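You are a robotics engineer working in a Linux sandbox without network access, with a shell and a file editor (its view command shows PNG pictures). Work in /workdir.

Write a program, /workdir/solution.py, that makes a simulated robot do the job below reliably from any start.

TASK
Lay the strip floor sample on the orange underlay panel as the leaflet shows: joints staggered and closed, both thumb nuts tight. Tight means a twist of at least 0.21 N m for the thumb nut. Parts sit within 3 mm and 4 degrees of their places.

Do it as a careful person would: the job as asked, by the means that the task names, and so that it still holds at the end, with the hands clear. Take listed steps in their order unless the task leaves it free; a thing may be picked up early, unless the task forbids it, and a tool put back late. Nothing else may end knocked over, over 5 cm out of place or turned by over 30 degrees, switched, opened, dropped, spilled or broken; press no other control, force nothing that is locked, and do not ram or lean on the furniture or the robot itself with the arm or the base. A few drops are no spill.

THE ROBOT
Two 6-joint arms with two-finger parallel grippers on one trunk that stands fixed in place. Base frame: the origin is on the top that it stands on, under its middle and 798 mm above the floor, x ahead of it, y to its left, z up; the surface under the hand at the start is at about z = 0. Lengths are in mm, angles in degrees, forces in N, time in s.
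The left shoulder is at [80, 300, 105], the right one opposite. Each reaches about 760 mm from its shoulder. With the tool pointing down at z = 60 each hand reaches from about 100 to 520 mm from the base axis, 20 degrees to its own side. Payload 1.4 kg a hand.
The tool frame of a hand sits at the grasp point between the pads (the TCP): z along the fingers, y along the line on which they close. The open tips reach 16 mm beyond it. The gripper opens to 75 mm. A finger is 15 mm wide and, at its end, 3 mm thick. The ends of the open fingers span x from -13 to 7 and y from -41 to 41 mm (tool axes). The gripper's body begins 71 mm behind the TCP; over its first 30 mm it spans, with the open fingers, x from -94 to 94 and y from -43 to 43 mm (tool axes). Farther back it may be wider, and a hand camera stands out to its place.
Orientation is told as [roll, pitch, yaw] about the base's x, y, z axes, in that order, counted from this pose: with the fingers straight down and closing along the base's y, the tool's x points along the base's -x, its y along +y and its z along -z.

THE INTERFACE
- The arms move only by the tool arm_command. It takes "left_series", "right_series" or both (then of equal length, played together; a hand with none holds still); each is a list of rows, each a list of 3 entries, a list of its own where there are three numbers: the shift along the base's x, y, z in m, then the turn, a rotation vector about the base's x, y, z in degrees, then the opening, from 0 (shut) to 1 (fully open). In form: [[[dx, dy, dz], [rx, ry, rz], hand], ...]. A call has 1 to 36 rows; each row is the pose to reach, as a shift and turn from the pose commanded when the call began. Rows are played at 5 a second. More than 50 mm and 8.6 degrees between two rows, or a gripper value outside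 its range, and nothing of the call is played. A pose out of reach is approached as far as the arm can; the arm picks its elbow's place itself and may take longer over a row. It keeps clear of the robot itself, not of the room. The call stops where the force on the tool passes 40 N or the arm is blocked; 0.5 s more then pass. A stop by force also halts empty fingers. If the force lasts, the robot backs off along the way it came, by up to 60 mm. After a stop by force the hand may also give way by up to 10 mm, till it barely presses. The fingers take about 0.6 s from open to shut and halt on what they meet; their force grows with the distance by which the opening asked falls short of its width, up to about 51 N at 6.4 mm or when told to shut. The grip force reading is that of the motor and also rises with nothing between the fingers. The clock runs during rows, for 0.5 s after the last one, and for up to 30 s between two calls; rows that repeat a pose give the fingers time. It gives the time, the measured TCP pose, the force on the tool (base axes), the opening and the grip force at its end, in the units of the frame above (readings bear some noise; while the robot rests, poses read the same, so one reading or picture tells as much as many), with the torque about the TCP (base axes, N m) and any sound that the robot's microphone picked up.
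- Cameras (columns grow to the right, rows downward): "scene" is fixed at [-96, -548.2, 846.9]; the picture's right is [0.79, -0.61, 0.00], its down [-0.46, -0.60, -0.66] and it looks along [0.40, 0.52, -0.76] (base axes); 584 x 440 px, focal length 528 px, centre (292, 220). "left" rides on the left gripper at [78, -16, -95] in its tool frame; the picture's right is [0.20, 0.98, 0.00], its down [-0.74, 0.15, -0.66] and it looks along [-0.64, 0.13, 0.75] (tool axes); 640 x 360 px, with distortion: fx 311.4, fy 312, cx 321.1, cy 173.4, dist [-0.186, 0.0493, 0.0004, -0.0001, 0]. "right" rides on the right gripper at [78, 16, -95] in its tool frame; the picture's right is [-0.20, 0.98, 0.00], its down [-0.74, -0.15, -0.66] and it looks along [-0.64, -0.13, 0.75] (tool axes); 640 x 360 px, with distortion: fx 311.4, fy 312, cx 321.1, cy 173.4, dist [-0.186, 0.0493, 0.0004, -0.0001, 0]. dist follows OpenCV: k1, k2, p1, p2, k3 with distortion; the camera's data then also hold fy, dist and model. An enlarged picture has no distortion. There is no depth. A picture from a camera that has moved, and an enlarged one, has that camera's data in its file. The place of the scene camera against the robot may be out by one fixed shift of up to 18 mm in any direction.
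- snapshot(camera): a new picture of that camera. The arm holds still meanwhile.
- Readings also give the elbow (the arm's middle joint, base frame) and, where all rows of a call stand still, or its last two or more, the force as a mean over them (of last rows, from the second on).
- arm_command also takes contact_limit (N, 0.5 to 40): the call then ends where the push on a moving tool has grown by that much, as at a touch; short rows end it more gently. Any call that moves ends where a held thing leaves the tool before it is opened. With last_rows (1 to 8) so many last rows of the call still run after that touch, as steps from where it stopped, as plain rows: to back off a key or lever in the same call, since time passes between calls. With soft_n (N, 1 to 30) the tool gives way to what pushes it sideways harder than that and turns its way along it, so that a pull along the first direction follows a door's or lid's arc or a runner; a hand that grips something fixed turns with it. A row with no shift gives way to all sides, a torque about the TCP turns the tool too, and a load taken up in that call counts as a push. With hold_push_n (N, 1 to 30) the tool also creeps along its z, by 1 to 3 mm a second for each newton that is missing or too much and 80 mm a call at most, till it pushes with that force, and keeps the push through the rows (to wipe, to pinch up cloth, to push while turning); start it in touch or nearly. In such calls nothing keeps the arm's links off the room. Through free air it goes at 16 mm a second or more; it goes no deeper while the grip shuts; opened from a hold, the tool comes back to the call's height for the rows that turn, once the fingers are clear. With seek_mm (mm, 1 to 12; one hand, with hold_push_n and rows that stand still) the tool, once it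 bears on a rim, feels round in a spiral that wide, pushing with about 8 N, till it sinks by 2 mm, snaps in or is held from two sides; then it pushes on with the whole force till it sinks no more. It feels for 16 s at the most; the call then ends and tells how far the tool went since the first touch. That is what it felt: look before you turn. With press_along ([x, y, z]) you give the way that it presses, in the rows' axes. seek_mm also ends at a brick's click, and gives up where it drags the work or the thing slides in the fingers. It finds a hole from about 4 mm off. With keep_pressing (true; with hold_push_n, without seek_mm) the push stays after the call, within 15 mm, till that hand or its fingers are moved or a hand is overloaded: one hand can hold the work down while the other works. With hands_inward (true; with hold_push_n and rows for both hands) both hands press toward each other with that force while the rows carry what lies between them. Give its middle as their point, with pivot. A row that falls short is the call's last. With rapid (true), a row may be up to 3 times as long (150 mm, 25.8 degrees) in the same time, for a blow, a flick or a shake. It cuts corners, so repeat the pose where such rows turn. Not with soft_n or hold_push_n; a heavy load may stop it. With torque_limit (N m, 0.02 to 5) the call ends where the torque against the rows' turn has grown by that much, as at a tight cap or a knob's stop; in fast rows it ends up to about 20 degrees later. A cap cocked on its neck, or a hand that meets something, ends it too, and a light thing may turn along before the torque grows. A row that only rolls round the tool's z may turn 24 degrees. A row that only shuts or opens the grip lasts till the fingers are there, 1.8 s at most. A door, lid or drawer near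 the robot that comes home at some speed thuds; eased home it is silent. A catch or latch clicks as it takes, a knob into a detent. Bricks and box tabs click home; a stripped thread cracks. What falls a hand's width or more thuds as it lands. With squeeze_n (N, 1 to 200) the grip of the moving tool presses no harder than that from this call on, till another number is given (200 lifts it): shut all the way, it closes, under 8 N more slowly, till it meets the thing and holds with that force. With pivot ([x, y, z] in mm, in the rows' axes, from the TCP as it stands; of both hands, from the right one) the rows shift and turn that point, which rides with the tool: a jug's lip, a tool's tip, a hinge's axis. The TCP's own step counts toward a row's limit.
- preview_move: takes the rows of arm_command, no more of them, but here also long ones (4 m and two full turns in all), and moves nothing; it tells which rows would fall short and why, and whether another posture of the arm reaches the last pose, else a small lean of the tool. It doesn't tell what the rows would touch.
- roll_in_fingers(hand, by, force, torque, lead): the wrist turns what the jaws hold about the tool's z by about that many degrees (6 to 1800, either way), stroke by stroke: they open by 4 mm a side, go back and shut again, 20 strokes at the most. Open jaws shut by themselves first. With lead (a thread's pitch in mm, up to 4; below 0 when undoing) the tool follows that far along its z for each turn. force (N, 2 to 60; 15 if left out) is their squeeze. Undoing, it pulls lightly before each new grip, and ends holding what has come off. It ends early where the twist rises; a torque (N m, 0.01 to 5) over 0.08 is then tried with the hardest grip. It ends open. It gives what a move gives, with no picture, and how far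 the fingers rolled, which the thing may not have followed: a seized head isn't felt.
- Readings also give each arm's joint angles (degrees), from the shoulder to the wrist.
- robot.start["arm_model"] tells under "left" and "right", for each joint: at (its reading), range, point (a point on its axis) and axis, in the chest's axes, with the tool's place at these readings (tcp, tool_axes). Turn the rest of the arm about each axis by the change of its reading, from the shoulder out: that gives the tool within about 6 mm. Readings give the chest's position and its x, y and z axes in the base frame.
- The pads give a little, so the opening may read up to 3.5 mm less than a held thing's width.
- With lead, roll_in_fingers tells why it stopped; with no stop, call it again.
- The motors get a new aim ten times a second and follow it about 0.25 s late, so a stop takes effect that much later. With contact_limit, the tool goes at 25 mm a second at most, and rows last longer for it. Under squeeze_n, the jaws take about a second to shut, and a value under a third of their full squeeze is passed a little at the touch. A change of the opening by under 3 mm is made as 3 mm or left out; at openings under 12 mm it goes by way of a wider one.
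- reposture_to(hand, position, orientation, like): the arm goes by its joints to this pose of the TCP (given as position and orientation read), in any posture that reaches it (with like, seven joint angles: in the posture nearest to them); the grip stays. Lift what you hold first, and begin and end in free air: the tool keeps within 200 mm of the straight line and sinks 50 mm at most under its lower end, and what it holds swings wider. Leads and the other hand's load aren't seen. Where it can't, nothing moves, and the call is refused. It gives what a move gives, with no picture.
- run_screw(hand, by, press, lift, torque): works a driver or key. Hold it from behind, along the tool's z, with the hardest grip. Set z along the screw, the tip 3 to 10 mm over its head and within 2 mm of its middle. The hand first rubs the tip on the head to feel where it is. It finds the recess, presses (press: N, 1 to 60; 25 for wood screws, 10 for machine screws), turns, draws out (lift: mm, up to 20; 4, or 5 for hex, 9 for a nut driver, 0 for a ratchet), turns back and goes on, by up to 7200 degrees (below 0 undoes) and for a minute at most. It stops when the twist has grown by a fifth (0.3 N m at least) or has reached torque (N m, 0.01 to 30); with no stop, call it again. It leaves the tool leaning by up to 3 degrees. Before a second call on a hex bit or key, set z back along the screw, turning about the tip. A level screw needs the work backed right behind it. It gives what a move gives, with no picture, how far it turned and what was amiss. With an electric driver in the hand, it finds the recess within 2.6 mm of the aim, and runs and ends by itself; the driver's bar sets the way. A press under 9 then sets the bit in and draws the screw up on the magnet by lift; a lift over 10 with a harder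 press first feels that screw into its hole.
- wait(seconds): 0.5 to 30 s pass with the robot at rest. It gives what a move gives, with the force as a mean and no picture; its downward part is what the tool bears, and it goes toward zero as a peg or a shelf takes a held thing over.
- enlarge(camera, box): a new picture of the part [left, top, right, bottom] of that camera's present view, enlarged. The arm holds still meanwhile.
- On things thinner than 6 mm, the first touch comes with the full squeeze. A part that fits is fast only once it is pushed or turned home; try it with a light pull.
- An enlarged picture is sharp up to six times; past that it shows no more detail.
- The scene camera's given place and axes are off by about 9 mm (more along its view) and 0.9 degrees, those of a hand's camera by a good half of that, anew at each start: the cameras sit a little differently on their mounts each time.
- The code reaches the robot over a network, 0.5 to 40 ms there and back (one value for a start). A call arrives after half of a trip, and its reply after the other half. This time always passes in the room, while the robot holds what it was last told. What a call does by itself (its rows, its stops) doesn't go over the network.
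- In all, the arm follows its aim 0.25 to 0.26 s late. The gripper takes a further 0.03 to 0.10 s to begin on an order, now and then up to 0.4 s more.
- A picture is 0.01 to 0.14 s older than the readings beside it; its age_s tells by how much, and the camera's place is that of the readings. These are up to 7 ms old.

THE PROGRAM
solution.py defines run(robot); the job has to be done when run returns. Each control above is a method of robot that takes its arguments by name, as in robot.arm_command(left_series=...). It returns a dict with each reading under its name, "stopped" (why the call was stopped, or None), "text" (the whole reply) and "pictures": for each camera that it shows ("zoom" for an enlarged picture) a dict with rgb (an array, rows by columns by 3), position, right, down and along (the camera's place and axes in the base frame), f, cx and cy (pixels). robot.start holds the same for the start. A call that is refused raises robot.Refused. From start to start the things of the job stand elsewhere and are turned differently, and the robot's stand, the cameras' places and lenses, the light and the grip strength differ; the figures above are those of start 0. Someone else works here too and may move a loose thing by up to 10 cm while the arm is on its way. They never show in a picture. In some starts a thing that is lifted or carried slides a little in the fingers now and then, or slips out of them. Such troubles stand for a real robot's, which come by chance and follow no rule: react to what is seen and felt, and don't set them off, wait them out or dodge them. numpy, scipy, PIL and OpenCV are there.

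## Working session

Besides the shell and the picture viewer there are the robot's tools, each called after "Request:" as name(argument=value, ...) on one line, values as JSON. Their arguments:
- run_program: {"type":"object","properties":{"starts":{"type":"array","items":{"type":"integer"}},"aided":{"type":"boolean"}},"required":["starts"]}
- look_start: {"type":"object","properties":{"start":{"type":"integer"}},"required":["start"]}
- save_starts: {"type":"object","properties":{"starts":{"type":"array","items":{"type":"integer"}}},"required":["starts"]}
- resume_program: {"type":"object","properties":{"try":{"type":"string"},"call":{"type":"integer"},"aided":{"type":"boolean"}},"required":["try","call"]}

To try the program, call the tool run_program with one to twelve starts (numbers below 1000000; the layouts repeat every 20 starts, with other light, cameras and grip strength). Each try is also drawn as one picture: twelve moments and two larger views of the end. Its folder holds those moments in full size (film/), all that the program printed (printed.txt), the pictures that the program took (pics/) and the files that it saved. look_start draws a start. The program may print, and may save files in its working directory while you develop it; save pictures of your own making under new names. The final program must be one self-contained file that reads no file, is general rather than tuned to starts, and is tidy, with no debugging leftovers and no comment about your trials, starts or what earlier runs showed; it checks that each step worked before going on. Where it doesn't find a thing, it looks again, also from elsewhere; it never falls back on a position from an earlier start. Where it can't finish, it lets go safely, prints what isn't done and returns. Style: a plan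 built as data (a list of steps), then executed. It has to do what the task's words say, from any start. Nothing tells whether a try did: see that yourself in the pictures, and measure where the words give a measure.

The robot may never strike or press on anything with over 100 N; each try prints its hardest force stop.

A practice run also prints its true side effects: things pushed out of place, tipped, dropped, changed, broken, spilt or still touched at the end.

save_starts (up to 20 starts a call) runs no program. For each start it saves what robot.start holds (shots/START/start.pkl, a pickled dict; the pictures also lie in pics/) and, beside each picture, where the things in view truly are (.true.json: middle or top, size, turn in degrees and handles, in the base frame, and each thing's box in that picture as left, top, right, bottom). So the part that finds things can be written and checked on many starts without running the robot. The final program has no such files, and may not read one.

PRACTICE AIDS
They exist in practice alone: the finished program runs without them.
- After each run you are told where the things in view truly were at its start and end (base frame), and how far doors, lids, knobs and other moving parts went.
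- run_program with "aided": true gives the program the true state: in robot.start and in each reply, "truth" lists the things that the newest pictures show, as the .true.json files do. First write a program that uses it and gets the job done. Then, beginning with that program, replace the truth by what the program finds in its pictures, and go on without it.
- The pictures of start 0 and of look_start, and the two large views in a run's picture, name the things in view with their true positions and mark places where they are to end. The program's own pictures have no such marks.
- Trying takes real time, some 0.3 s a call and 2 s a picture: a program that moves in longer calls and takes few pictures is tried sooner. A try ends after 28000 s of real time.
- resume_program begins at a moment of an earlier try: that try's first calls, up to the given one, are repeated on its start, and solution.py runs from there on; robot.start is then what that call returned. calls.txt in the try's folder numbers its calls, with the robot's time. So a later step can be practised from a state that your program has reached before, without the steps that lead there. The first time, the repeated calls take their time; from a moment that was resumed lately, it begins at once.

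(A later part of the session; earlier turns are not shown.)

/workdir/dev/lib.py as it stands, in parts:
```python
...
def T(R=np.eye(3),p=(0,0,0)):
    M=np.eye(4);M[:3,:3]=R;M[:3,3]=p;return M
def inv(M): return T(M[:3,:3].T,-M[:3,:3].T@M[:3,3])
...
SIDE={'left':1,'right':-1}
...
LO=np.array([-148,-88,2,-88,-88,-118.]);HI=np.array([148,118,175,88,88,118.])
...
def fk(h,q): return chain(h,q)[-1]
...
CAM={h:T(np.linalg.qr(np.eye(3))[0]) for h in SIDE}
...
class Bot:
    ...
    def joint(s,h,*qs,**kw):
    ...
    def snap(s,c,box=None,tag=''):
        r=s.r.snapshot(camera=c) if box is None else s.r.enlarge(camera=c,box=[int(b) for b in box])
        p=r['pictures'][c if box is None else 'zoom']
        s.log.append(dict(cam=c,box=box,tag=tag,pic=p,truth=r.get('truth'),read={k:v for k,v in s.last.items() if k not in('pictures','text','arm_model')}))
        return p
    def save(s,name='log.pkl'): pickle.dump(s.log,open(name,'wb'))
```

Request:
run_program(starts=[0], aided=true)

```text
start 0: the program ran to its end; ended at 20 s after 23 calls; force stops 0; side effects: none; picture: runs/004_start0/film.png
truly, at the start (base frame, mm): underlay panel middle [327.0, 56.0, 36.0], turned -89.0 degrees; long floor strip middle [186.0, 276.0, 18.0], turned -70.0 degrees; short floor strip middle [143.0, -49.0, 18.0], turned -64.0 degrees; short floor strip middle [293.0, -339.0, 16.0], turned -92.0 degrees; long floor strip middle [288.0, 291.0, 18.0], turned -90.0 degrees; long floor strip middle [370.0, 293.0, 18.0], turned -89.0 degrees; short floor strip middle [208.0, -180.0, 18.0], turned -100.0 degrees; short floor strip middle [408.0, -213.0, 18.0], turned -151.0 degrees; long floor strip middle [480.0, 312.0, 18.0], turned 0.0 degrees; skirting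 board middle [306.0, 404.0, 34.0], turned 1.0 degrees; threshold bar middle [494.0, -332.0, 15.0], turned 178.0 degrees; thumb nut middle [518.0, 395.0, 12.0], turned -25.0 degrees; thumb nut middle [517.0, -205.0, 16.0], turned -82.0 degrees; blue work board middle [328.0, 56.0, 5.0], turned -89.0 degrees; strip floor leaflet middle [676.0, 124.0, 133.0], turned -87.0 degrees; spirit level middle [630.0, -515.0, 26.0], turned 0.0 degrees
truly, at the end (base frame, mm): underlay panel middle [327.0, 56.0, 36.0], turned -89.0 degrees; long floor strip middle [186.0, 276.0, 18.0], turned -70.0 degrees; short floor strip middle [143.0, -49.0, 18.0], turned -64.0 degrees; short floor strip middle [293.0, -339.0, 16.0], turned -92.0 degrees; long floor strip middle [288.0, 291.0, 18.0], turned -90.0 degrees; long floor strip middle [370.0, 293.0, 18.0], turned -89.0 degrees; short floor strip middle [208.0, -180.0, 18.0], turned -100.0 degrees; short floor strip middle [408.0, -213.0, 18.0], turned -151.0 degrees; long floor strip middle [480.0, 312.0, 18.0], turned 0.0 degrees; skirting board middle [306.0, 404.0, 34.0], turned 1.0 degrees; threshold bar middle [494.0, -332.0, 15.0], turned 178.0 degrees; thumb nut middle [518.0, 395.0, 12.0], turned -25.0 degrees; thumb nut middle [517.0, -205.0, 16.0], turned -82.0 degrees; blue work board middle [328.0, 56.0, 5.0], turned -89.0 degrees
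clock: 8.8
left_position: [308.7, 56.7, 334.4]
left_orientation: [-11.1, 46.4, 75.3]
left_wrist_force: [-2.2, 0.0, -2.6]
left_torque: [-0.05, -0.05, -0.03]
left_width: 74.9
left_finger_force: 0.0
left_joint angles: [19.7, 0.1, 0.0, 76.4, 82.8, 46.3, 108.2]
left_elbow: [78.9, 292.9, 369.1]
right_position: [204.9, -548.4, 237.0]
right_orientation: [-0.2, -29.8, -59.8]
right_wrist_force: [0.4, 0.6, -0.9]
right_torque: [-0.02, 0.01, 0.02]
right_width: 74.9
right_finger_force: 0.1
right_joint angles: [-59.6, -9.7, 0.0, 89.6, 70.3, 90.2, 0.1]
right_elbow: [47.9, -278.9, 365.0]
left joints allow a turn about the tool's z of: [60.0, 0.0]
chest position: [-0.0, 0.1, 105.2]
chest axes: [[1.0, 0.0, 0.0], [0.0, 1.0, 0.0], [0.0, 0.0, 1.0]]
```

```bash
cd /workdir; cat > dev/mont.py <<'E'
import sys,cv2,numpy as np
def mont(ims,cols,out='/tmp/m.png',scale=1):
    ims=[cv2.imread(i) if isinstance(i,str) else i for i in ims]
    if scale!=1: ims=[cv2.resize(i,None,fx=scale,fy=scale,interpolation=cv2.INTER_AREA if scale<1 else cv2.INTER_CUBIC) for i in ims]
    H=max(i.shape[0] for i in ims);W=max(i.shape[1] for i in ims)
    rows=(len(ims)+cols-1)//cols
    o=np.zeros((rows*H,cols*W,3),np.uint8)
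    for k,i in enumerate(ims): o[k//cols*H:k//cols*H+i.shape[0],k%cols*W:k%cols*W+i.shape[1]]=i
    cv2.imwrite(out,o)
if __name__=='__main__':
    mont(sys.argv[3:],int(sys.argv[1]),scale=float(sys.argv[2]))
E
ls runs/004_start0/pics/*.png | xargs -n1 basename | tr '\n' ' '; python3 dev/mont.py 3 1 runs/004_start0/pics/00[3-9]_zoom.png runs/004_start0/pics/01[01]_zoom.png; cp /tmp/m.png /tmp/a.png;  python3 dev/mont.py 2 1 runs/004_start0/pics/01[2-9]_*.png runs/004_start0/pics/001_*.png
```

```text
000_left.png 000_right.png 000_scene.png 004_scene.png 005_zoom.png 006_zoom.png 007_zoom.png 008_zoom.png 009_zoom.png 010_zoom.png 011_zoom.png 012_zoom.png 013_zoom.png 014_zoom.png 016_left.png 017_zoom.png 020_left.png 024_right.png 026_right.png [ WARN:0@0.036] global loadsave.cpp:275 findDecoder imread_('runs/004_start0/pics/001_*.png'): can't open/read file: check file path/integrity
Traceback (most recent call last):
  File "/workdir/dev/mont.py", line 11, in <module>
    mont(sys.argv[3:],int(sys.argv[1]),scale=float(sys.argv[2]))
    ~~~~^^^^^^^^^^^^^^^^^^^^^^^^^^^^^^^^^^^^^^^^^^^^^^^^^^^^^^^^
  File "/workdir/dev/mont.py", line 5, in mont
    H=max(i.shape[0] for i in ims);W=max(i.shape[1] for i in ims)
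  File "/workdir/dev/mont.py", line 5, in <genexpr>
    H=max(i.shape[0] for i in ims);W=max(i.shape[1] for i in ims)
          ^^^^^^^
AttributeError: 'NoneType' object has no attribute 'shape'
```

View /tmp/a.png

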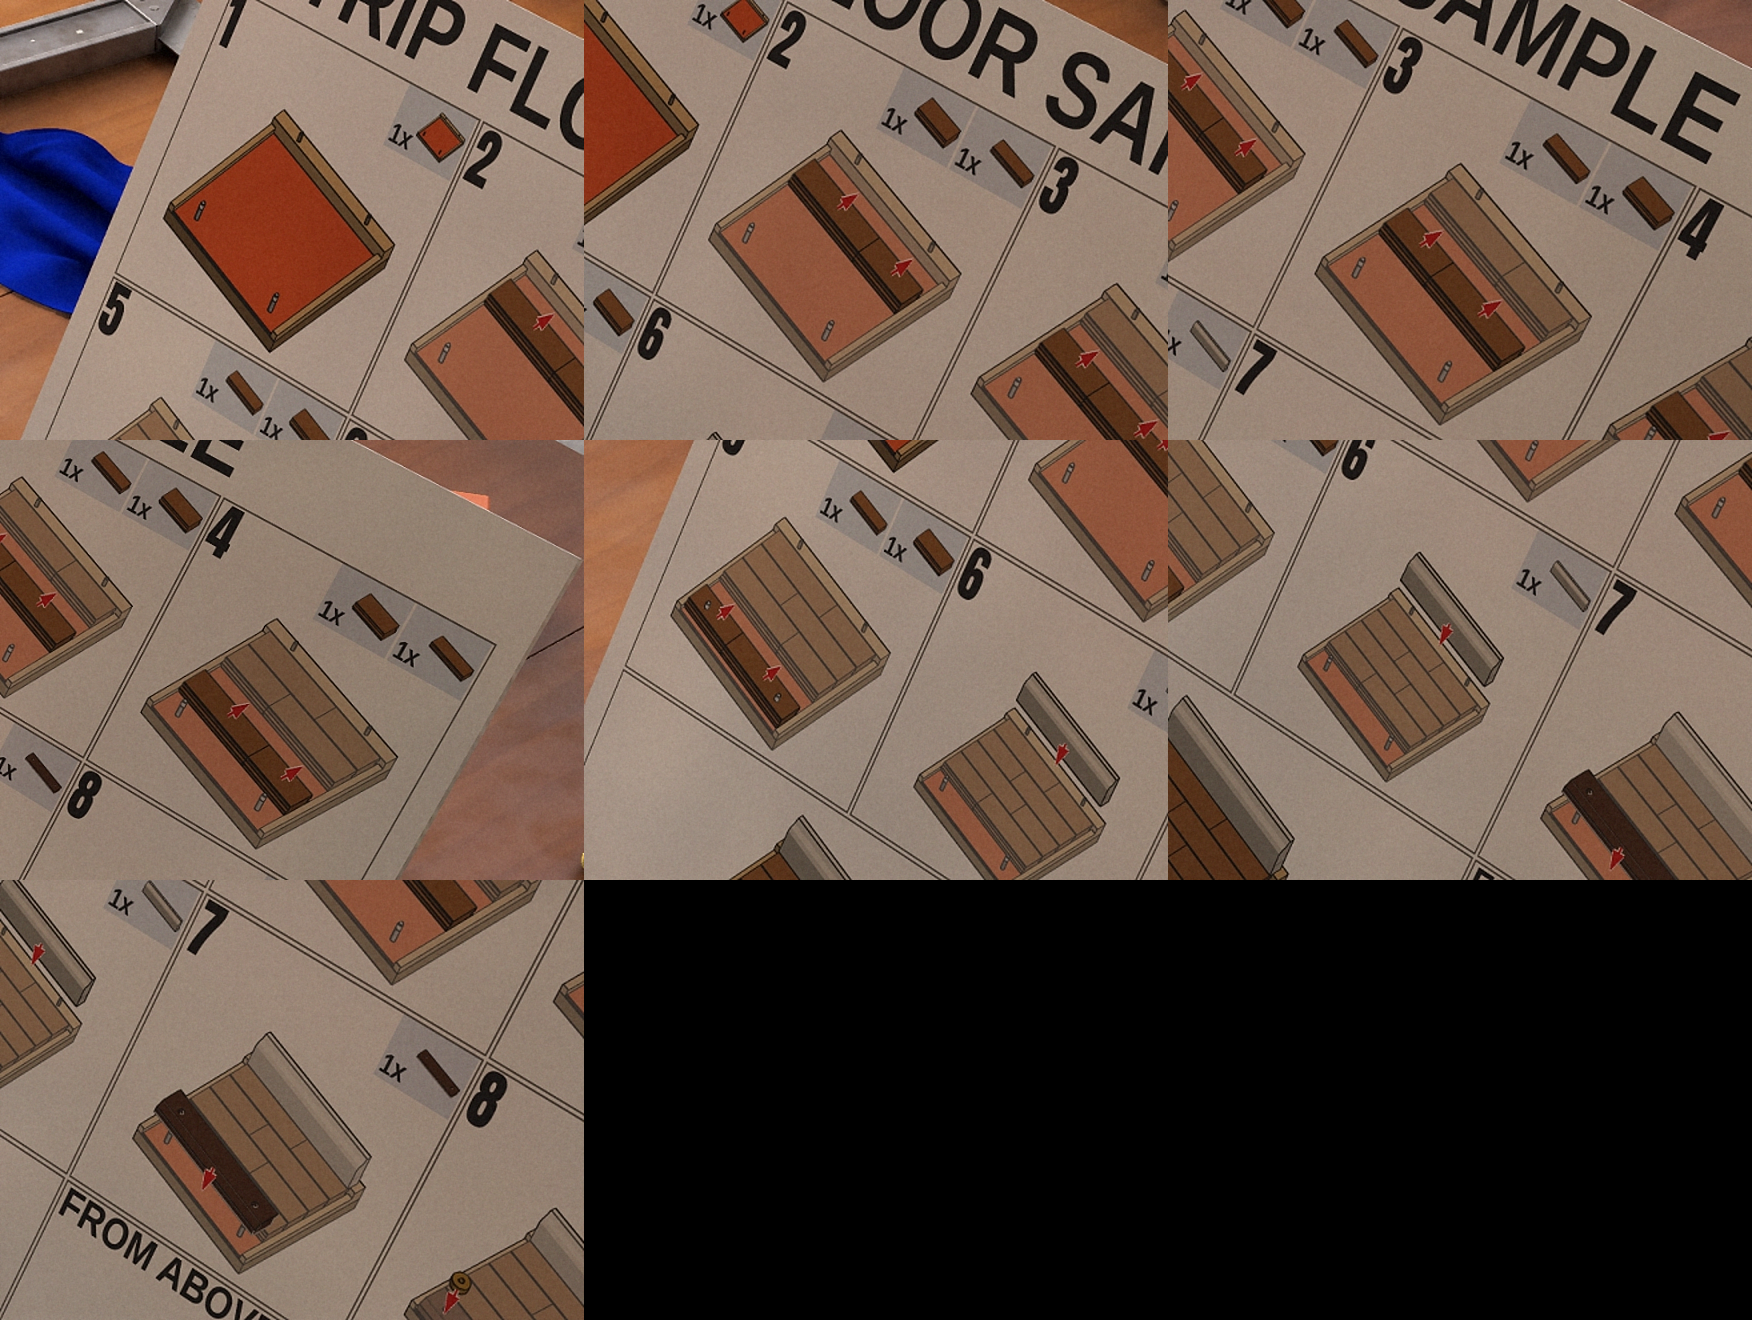

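View /tmp/m.png

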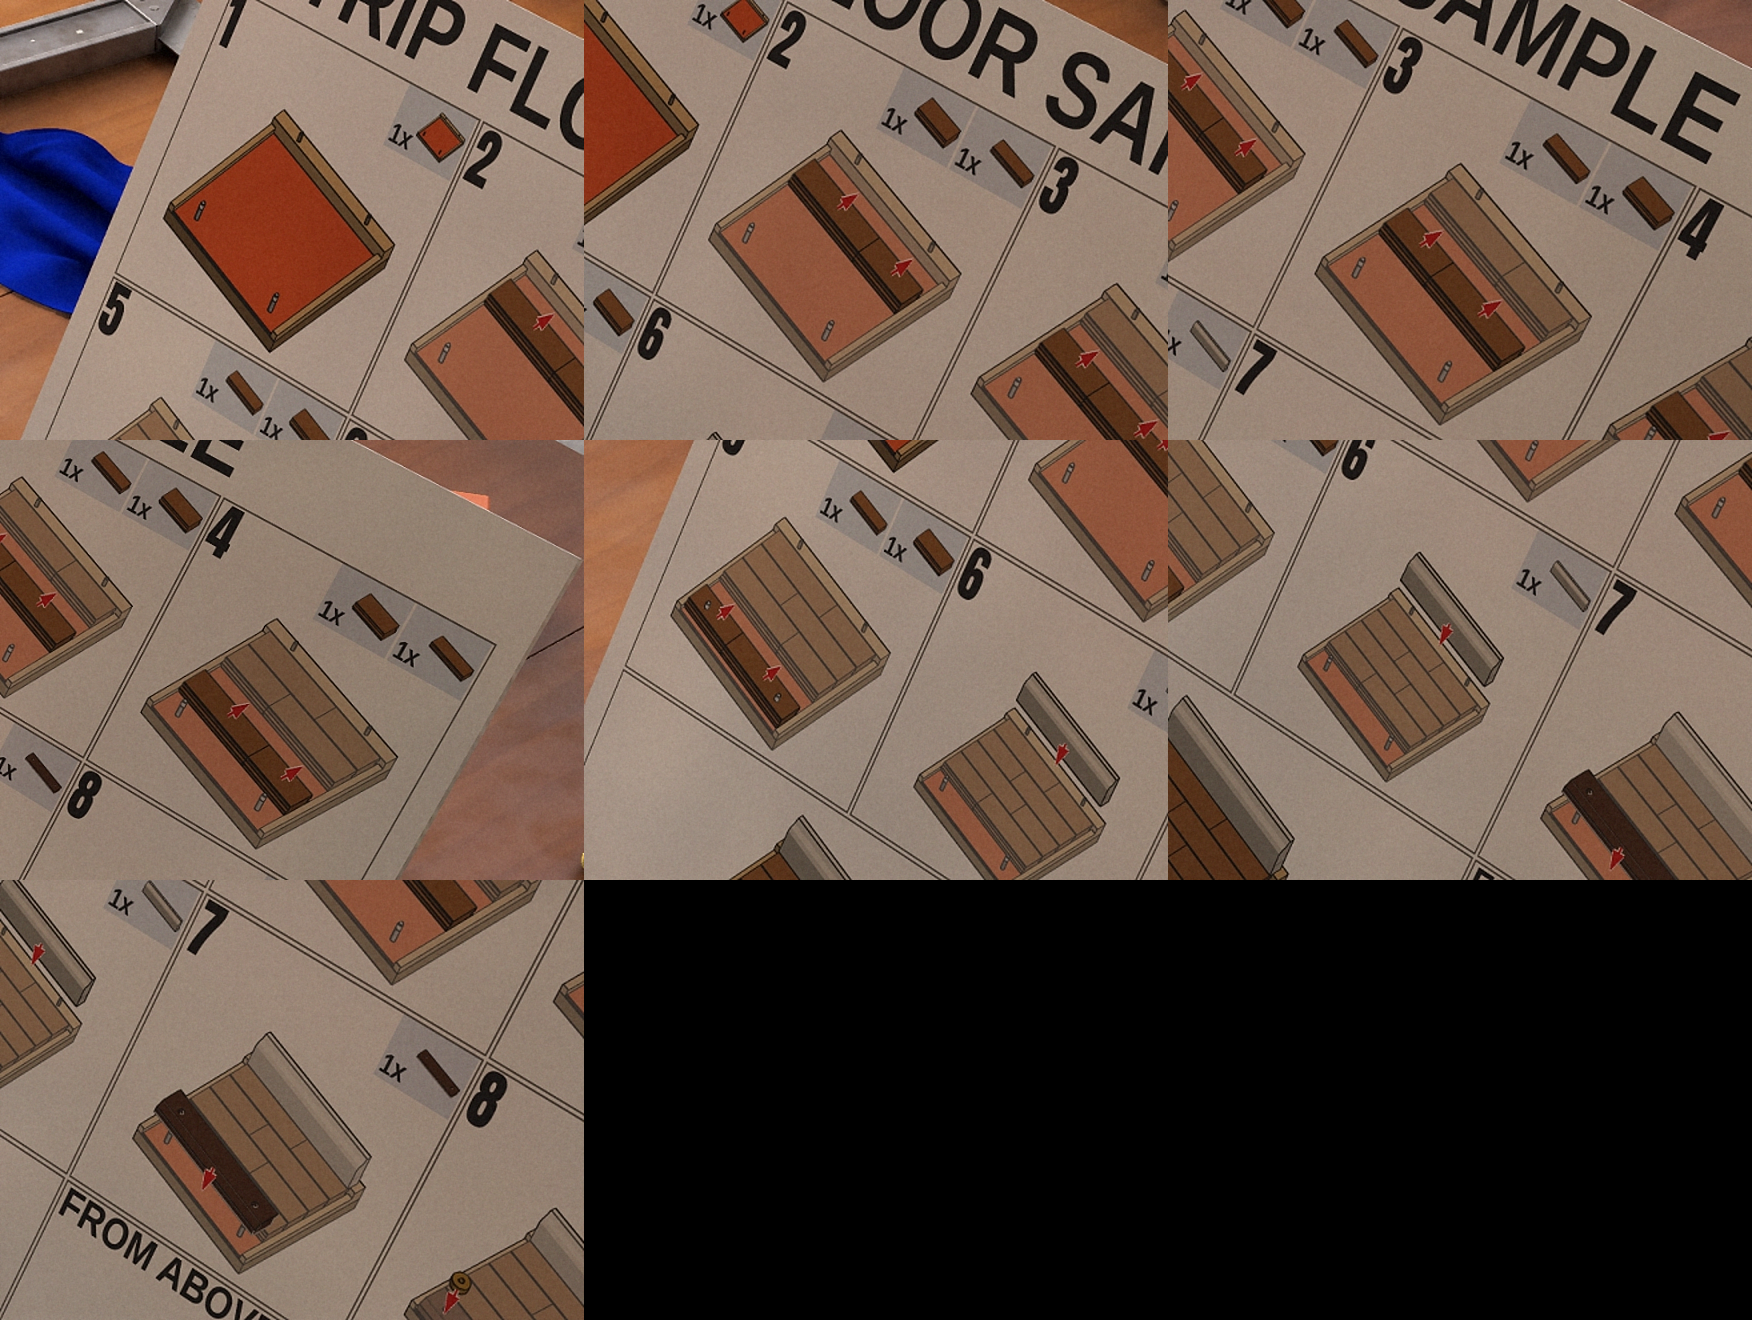

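```bash
cd /workdir; python3 dev/mont.py 3 0.9 runs/004_start0/pics/01[2-9]_*.png runs/004_start0/pics/02*.png runs/004_start0/pics/004_scene.png
```

```text
(no output)
```

View /tmp/m.png

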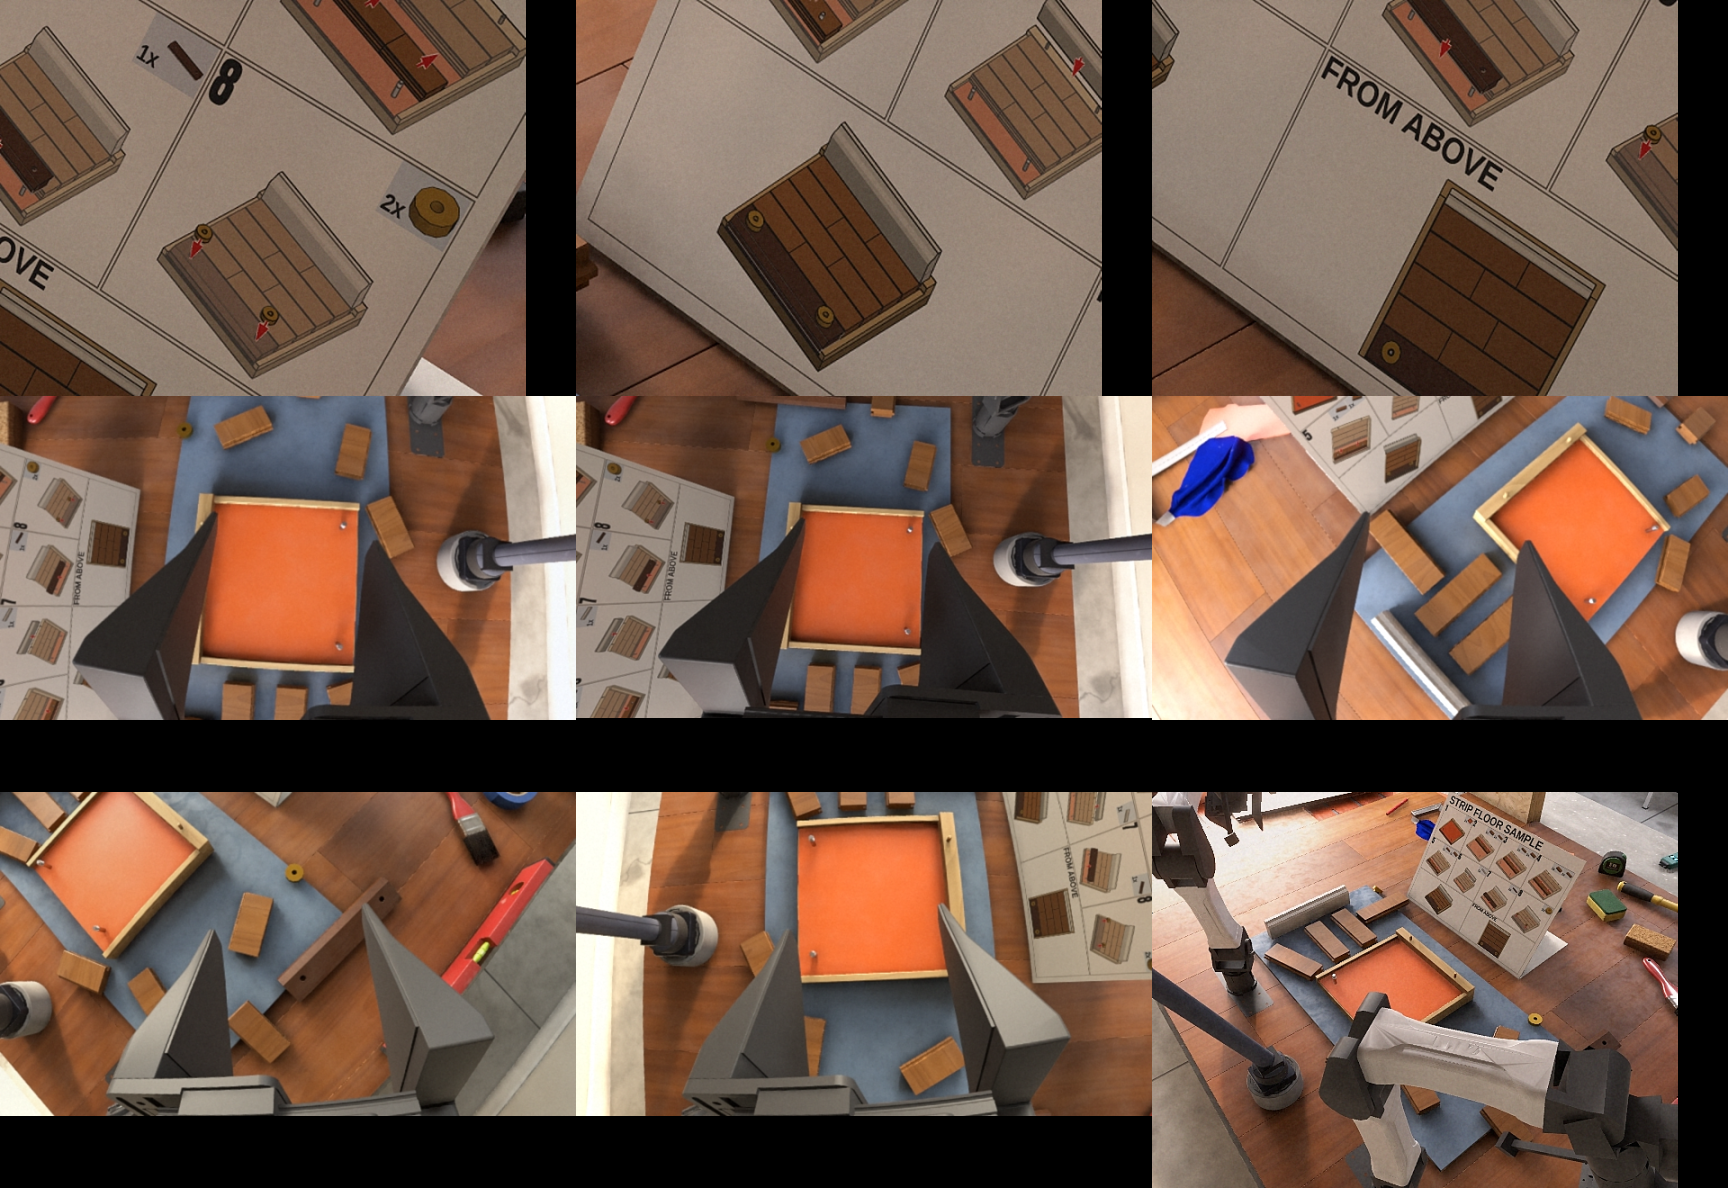

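```bash
cd /workdir; cat >> dev/lib.py <<'E'
from scipy.optimize import least_squares
def view_q(h,target,direction,dist,q0=None,pix=(0,-0.25),zmin=70):
    target=np.array(target,float);d=np.array(direction,float);d/=np.linalg.norm(d);best=None
    az=np.degrees(np.arctan2(target[1]-300*SIDE[h],target[0]-60))
    def res(q):
        G=fk(h,q);C=G@CAM[h];v=(inv(C)@[*target,1])[:3]
        return np.r_[(C[:3,3]-(target-d*dist))*0.3,(v[:2]/max(v[2],20)-pix)*200,max(0,zmin-G[2,3])*2,q[4]*.02,q[5]*.01]
    for q6 in(-100,0,100):
        r=least_squares(res,[az,10,90,70,0,q6],bounds=(LO+4,HI-4))
        if best is None or r.cost<best.cost: best=r
    return best.x
def cam_of(p): return T(np.array([p['right'],p['down'],p['along']]).T,p['position'])
def proj(p,X,C=None):
    C=cam_of(p) if C is None else C
    v=(np.asarray(X,float)-C[:3,3])@C[:3,:3];x=v[...,0]/v[...,2];y=v[...,1]/v[...,2]
    if 'dist' in p:
        k=p['dist'];r=x*x+y*y;g=1+k[0]*r+k[1]*r*r+k[4]*r**3
        x,y=x*g+2*k[2]*x*y+k[3]*(r+2*x*x),y*g+k[2]*(r+2*y*y)+2*k[3]*x*y
    return np.stack([x*p['f']+p['cx'],y*p.get('fy',p['f'])+p['cy']],-1)
E
cat > solution.py <<'E'
import sys; sys.path.insert(0,'/workdir/dev')
from lib import *
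def run(robot):
    b=Bot(robot)
    b.joint('right',[0,0,85,75,0,0],[-60,-10,90,70,0,0])
    def look(h,t,d,dist,w=100):
        q=view_q(h,t,d,dist,zmin=100);q0=b.q(h)
        b.joint(h,[q0[0],0,85,75,q0[4],q0[5]],[q[0],0,85,75,q[4],q[5]],q)
        p=b.snap(h);u=proj(p,t);print(q,u)
        u=np.clip(u,[w,w*9/16],[640-w,360-w*9/16])
        b.snap(h,[u[0]-w,u[1]-w*9/16,u[0]+w,u[1]+w*9/16])
    L='left';R='right'
    look(L,[408,312,18],[1,0,-.6],230,70)   # end of a long strip
    look(L,[288,220,18],[0,1,-1],230,70)
    look(L,[426,406,34],[-.5,-.3,-1],250,70)
    look(L,[186,402,34],[.6,.2,-1],250,70)
    look(L,[445,180,40],[.5,-.5,-1],230,90)
    look(L,[215,160,40],[.2,-1,-1],230,90)
    look(L,[327,56,30],[.1,-.2,-1],400,180)
    look(L,[518,395,12],[1,0,-1],220,60)
    b.joint(L,[b.q(L)[0],0,85,75,0,0],[60,-10,90,70,0,0])
    look(R,[374,-328,15],[1,0,-.7],230,80)
    look(R,[445,-70,40],[.5,.5,-1],230,90)
    look(R,[215,-50,40],[.2,1,-1],230,90)
    look(R,[517,-205,16],[.5,0,-1],200,60)
    b.save()
E
```

```text
(no output)
```

Request:
run_program(starts=[0])

```text
start 0: the program ran to its end; ended at 55 s after 38 calls; force stops 0; side effects: none; picture: runs/005_start0/film.png
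truly, at the start (base frame, mm): underlay panel middle [327.0, 56.0, 36.0], turned -89.0 degrees; long floor strip middle [186.0, 276.0, 18.0], turned -70.0 degrees; short floor strip middle [143.0, -49.0, 18.0], turned -64.0 degrees; short floor strip middle [293.0, -339.0, 16.0], turned -92.0 degrees; long floor strip middle [288.0, 291.0, 18.0], turned -90.0 degrees; long floor strip middle [370.0, 293.0, 18.0], turned -89.0 degrees; short floor strip middle [208.0, -180.0, 18.0], turned -100.0 degrees; short floor strip middle [408.0, -213.0, 18.0], turned -151.0 degrees; long floor strip middle [480.0, 312.0, 18.0], turned 0.0 degrees; skirting board middle [306.0, 404.0, 34.0], turned 1.0 degrees; threshold bar middle [494.0, -332.0, 15.0], turned 178.0 degrees; thumb nut middle [518.0, 395.0, 12.0], turned -25.0 degrees; thumb nut middle [517.0, -205.0, 16.0], turned -82.0 degrees; blue work board middle [328.0, 56.0, 5.0], turned -89.0 degrees; strip floor leaflet middle [676.0, 124.0, 133.0], turned -87.0 degrees; spirit level middle [630.0, -515.0, 26.0], turned 0.0 degrees
truly, at the end (base frame, mm): underlay panel middle [327.0, 56.0, 36.0], turned -89.0 degrees; long floor strip middle [186.0, 276.0, 18.0], turned -70.0 degrees; short floor strip middle [143.0, -49.0, 18.0], turned -64.0 degrees; short floor strip middle [293.0, -339.0, 16.0], turned -92.0 degrees; long floor strip middle [288.0, 291.0, 18.0], turned -90.0 degrees; long floor strip middle [370.0, 293.0, 18.0], turned -89.0 degrees; short floor strip middle [208.0, -180.0, 18.0], turned -100.0 degrees; short floor strip middle [408.0, -213.0, 18.0], turned -151.0 degrees; long floor strip middle [480.0, 312.0, 18.0], turned 0.0 degrees; skirting board middle [306.0, 404.0, 34.0],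 turned 1.0 degrees; threshold bar middle [494.0, -332.0, 15.0], turned 178.0 degrees; thumb nut middle [518.0, 395.0, 12.0], turned -25.0 degrees; thumb nut middle [517.0, -205.0, 16.0], turned -82.0 degrees; spirit level middle [630.0, -515.0, 26.0], turned 0.0 degrees; blue work board middle [328.0, 56.0, 5.0], turned -89.0 degrees; paint brush middle [840.0, -340.0, 8.0], turned -115.0 degrees
[  0.79 -20.66 130.09  38.95  -0.36  12.3 ] [322.01  94.11]
[ -31.85    4.43  101.4    84.     15.04 -111.27] [324.78  94.82]
[  35.61   27.13   75.24   84.    -23.5  -114.  ] [320.58  99.95]
[ 22.66 -33.16 121.96  84.     6.73  30.16] [318.31  89.51]
[-12.81  27.55  64.86  83.25  -9.58  32.3 ] [323.18  98.32]
[-38.99 -40.1  129.08  71.22  -6.4   63.58] [320.67  94.66]
[  -7.12  -12.61   91.37   84.    -35.91 -100.91] [324.78  97.48]
[13.32 25.66 77.85 59.29 -5.46 21.44] [320.65  98.55]
[ -4.5  -23.53 130.58  45.03   1.46 -16.76] [326.22  93.22]
[ 31.34  35.24  52.77  84.     1.84 -25.21] [315.46  97.98]
[ 56.37 -16.14 115.66  62.53   5.16 -36.44] [322.94  92.4 ]
[ 2.57 48.87 42.51 84.   14.85 23.11] [324.81  94.78]
```

```bash
cd /workdir; python3 dev/mont.py 3 0.95 runs/005_start0/pics/*zoom.png
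```

```text
(no output)
```

View /tmp/m.png

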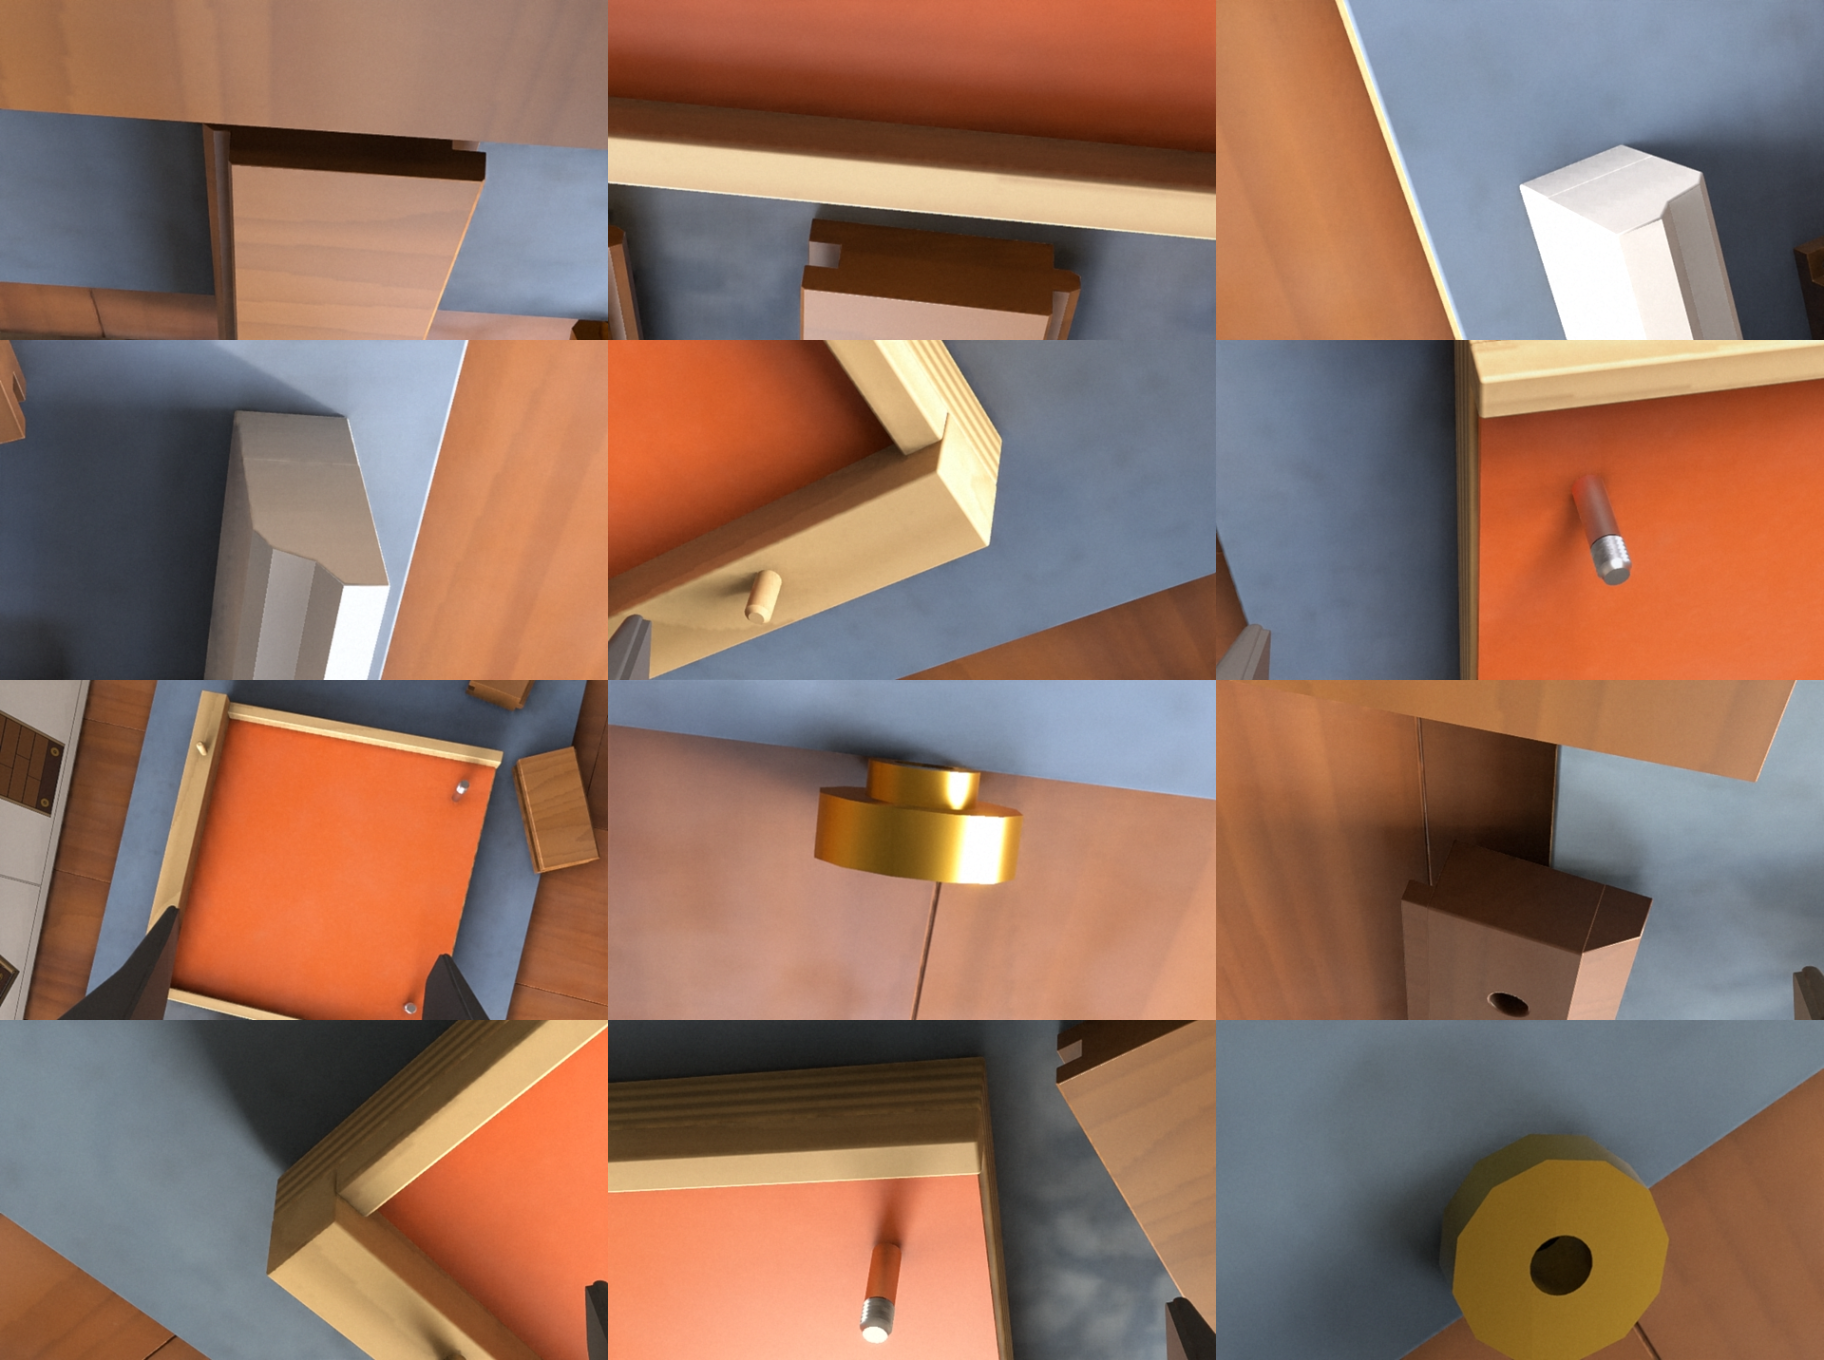

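```bash
cd /workdir; cat > solution.py <<'E'
import sys; sys.path.insert(0,'/workdir/dev')
from lib import *
def run(robot):
    b=Bot(robot)
    tr={t['name']:t for t in robot.start['truth']}
    c=np.array(tr['underlay panel']['centre'])
    rng=np.random.default_rng(1)
    b.joint('right',[b.q('right')[0],0,85,75,0,0],[-60,-10,90,70,0,0])
    for h in ['left','right']:
        n=0
        while n<36:
            az=np.degrees(np.arctan2(c[1]-300*SIDE[h],c[0]-60))
            q=np.array([az+rng.uniform(-35,35),rng.uniform(-30,45),rng.uniform(55,140),rng.uniform(45,85),rng.uniform(-45,45)*(n%2)+rng.uniform(-4,4),rng.uniform(-114,114)])
            G=fk(h,q);C=G@CAM[h];v=(inv(C)@[*c,1])[:3]
            if not(110<G[2,3]<(330 if n%2 else 170)) or C[2,3]<170 or v[2]<150 or abs(v[0]/v[2])>.2 or not -.4<v[1]/v[2]<.1: continue
            if G[0,3]>480 or G[0,3]<190 or C[0,3]<150 or C[0,3]>520: continue
            q0=b.q(h)
            b.joint(h,q+[0,-3,-3,0,0,0] if n==0 else q)
            b.snap(h,tag=q);n+=1
        b.joint(h,[b.q(h)[0],0,85,75,0,0],[60*SIDE[h],-10,90,70,0,0])
    b.save()
E
```

```text
(no output)
```

Request:
run_program(starts=[0,14], aided=true)

```text
start 0: the program ran to its end; ended at 243 s after 147 calls; force stops 0; side effects: none; picture: runs/006_start0/film.png
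truly, at the start (base frame, mm): underlay panel middle [327.0, 56.0, 36.0], turned -89.0 degrees; long floor strip middle [186.0, 276.0, 18.0], turned -70.0 degrees; short floor strip middle [143.0, -49.0, 18.0], turned -64.0 degrees; short floor strip middle [293.0, -339.0, 16.0], turned -92.0 degrees; long floor strip middle [288.0, 291.0, 18.0], turned -90.0 degrees; long floor strip middle [370.0, 293.0, 18.0], turned -89.0 degrees; short floor strip middle [208.0, -180.0, 18.0], turned -100.0 degrees; short floor strip middle [408.0, -213.0, 18.0], turned -151.0 degrees; long floor strip middle [480.0, 312.0, 18.0], turned 0.0 degrees; skirting board middle [306.0, 404.0, 34.0], turned 1.0 degrees; threshold bar middle [494.0, -332.0, 15.0], turned 178.0 degrees; thumb nut middle [518.0, 395.0, 12.0], turned -25.0 degrees; thumb nut middle [517.0, -205.0, 16.0], turned -82.0 degrees; blue work board middle [328.0, 56.0, 5.0], turned -89.0 degrees; strip floor leaflet middle [676.0, 124.0, 133.0], turned -87.0 degrees; spirit level middle [630.0, -515.0, 26.0], turned 0.0 degrees
truly, at the end (base frame, mm): underlay panel middle [327.0, 56.0, 36.0], turned -89.0 degrees; long floor strip middle [186.0, 276.0, 18.0], turned -70.0 degrees; short floor strip middle [143.0, -49.0, 18.0], turned -64.0 degrees; short floor strip middle [293.0, -339.0, 16.0], turned -92.0 degrees; long floor strip middle [288.0, 291.0, 18.0], turned -90.0 degrees; long floor strip middle [370.0, 293.0, 18.0], turned -89.0 degrees; short floor strip middle [208.0, -180.0, 18.0], turned -100.0 degrees; short floor strip middle [408.0, -213.0, 18.0], turned -151.0 degrees; long floor strip middle [480.0, 312.0, 18.0], turned 0.0 degrees; skirting board middle [306.0, 404.0, 34.0],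 turned 1.0 degrees; threshold bar middle [494.0, -332.0, 15.0], turned 178.0 degrees; thumb nut middle [518.0, 395.0, 12.0], turned -25.0 degrees; thumb nut middle [517.0, -205.0, 16.0], turned -82.0 degrees

start 14: the program ran to its end; ended at 235 s after 147 calls; force stops 0; side effects: none; picture: runs/006_start14/film.png
truly, at the start (base frame, mm): underlay panel middle [391.0, -50.0, 36.0], turned -90.0 degrees; long floor strip middle [274.0, 186.0, 18.0], turned -91.0 degrees; short floor strip middle [196.0, -199.0, 17.0], turned 132.0 degrees; short floor strip middle [357.0, -261.0, 18.0], turned -89.0 degrees; long floor strip middle [357.0, 186.0, 18.0], turned -91.0 degrees; long floor strip middle [438.0, 186.0, 18.0], turned -90.0 degrees; short floor strip middle [439.0, -261.0, 18.0], turned -89.0 degrees; short floor strip middle [520.0, -261.0, 18.0], turned -90.0 degrees; long floor strip middle [521.0, 186.0, 18.0], turned -89.0 degrees; skirting board middle [329.0, 376.0, 11.0], turned -6.0 degrees; threshold bar middle [377.0, -366.0, 18.0], turned 0.0 degrees; thumb nut middle [591.0, 193.0, 9.0], turned -13.0 degrees; thumb nut middle [532.0, -441.0, 9.0], turned 129.0 degrees; blue work board middle [392.0, -50.0, 5.0], turned -90.0 degrees; strip floor leaflet middle [732.0, -77.0, 133.0], turned -93.0 degrees; spirit level middle [680.0, -615.0, 26.0], turned 0.0 degrees
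truly, at the end (base frame, mm): underlay panel middle [391.0, -50.0, 36.0], turned -90.0 degrees; long floor strip middle [274.0, 186.0, 18.0], turned -91.0 degrees; short floor strip middle [196.0, -199.0, 17.0], turned 132.0 degrees; short floor strip middle [357.0, -261.0, 18.0], turned -89.0 degrees; long floor strip middle [357.0, 186.0, 18.0], turned -91.0 degrees; long floor strip middle [438.0, 186.0, 18.0], turned -90.0 degrees; short floor strip middle [439.0, -261.0, 18.0], turned -89.0 degrees; short floor strip middle [520.0, -261.0, 18.0], turned -90.0 degrees; long floor strip middle [521.0, 186.0, 18.0], turned -89.0 degrees; skirting board middle [329.0, 376.0, 11.0], turned -6.0 degrees; threshold bar middle [377.0, -366.0, 18.0], turned 0.0 degrees; thumb nut middle [591.0, 193.0, 9.0], turned -13.0 degrees; thumb nut middle [532.0, -441.0, 9.0], turned 129.0 degrees
```

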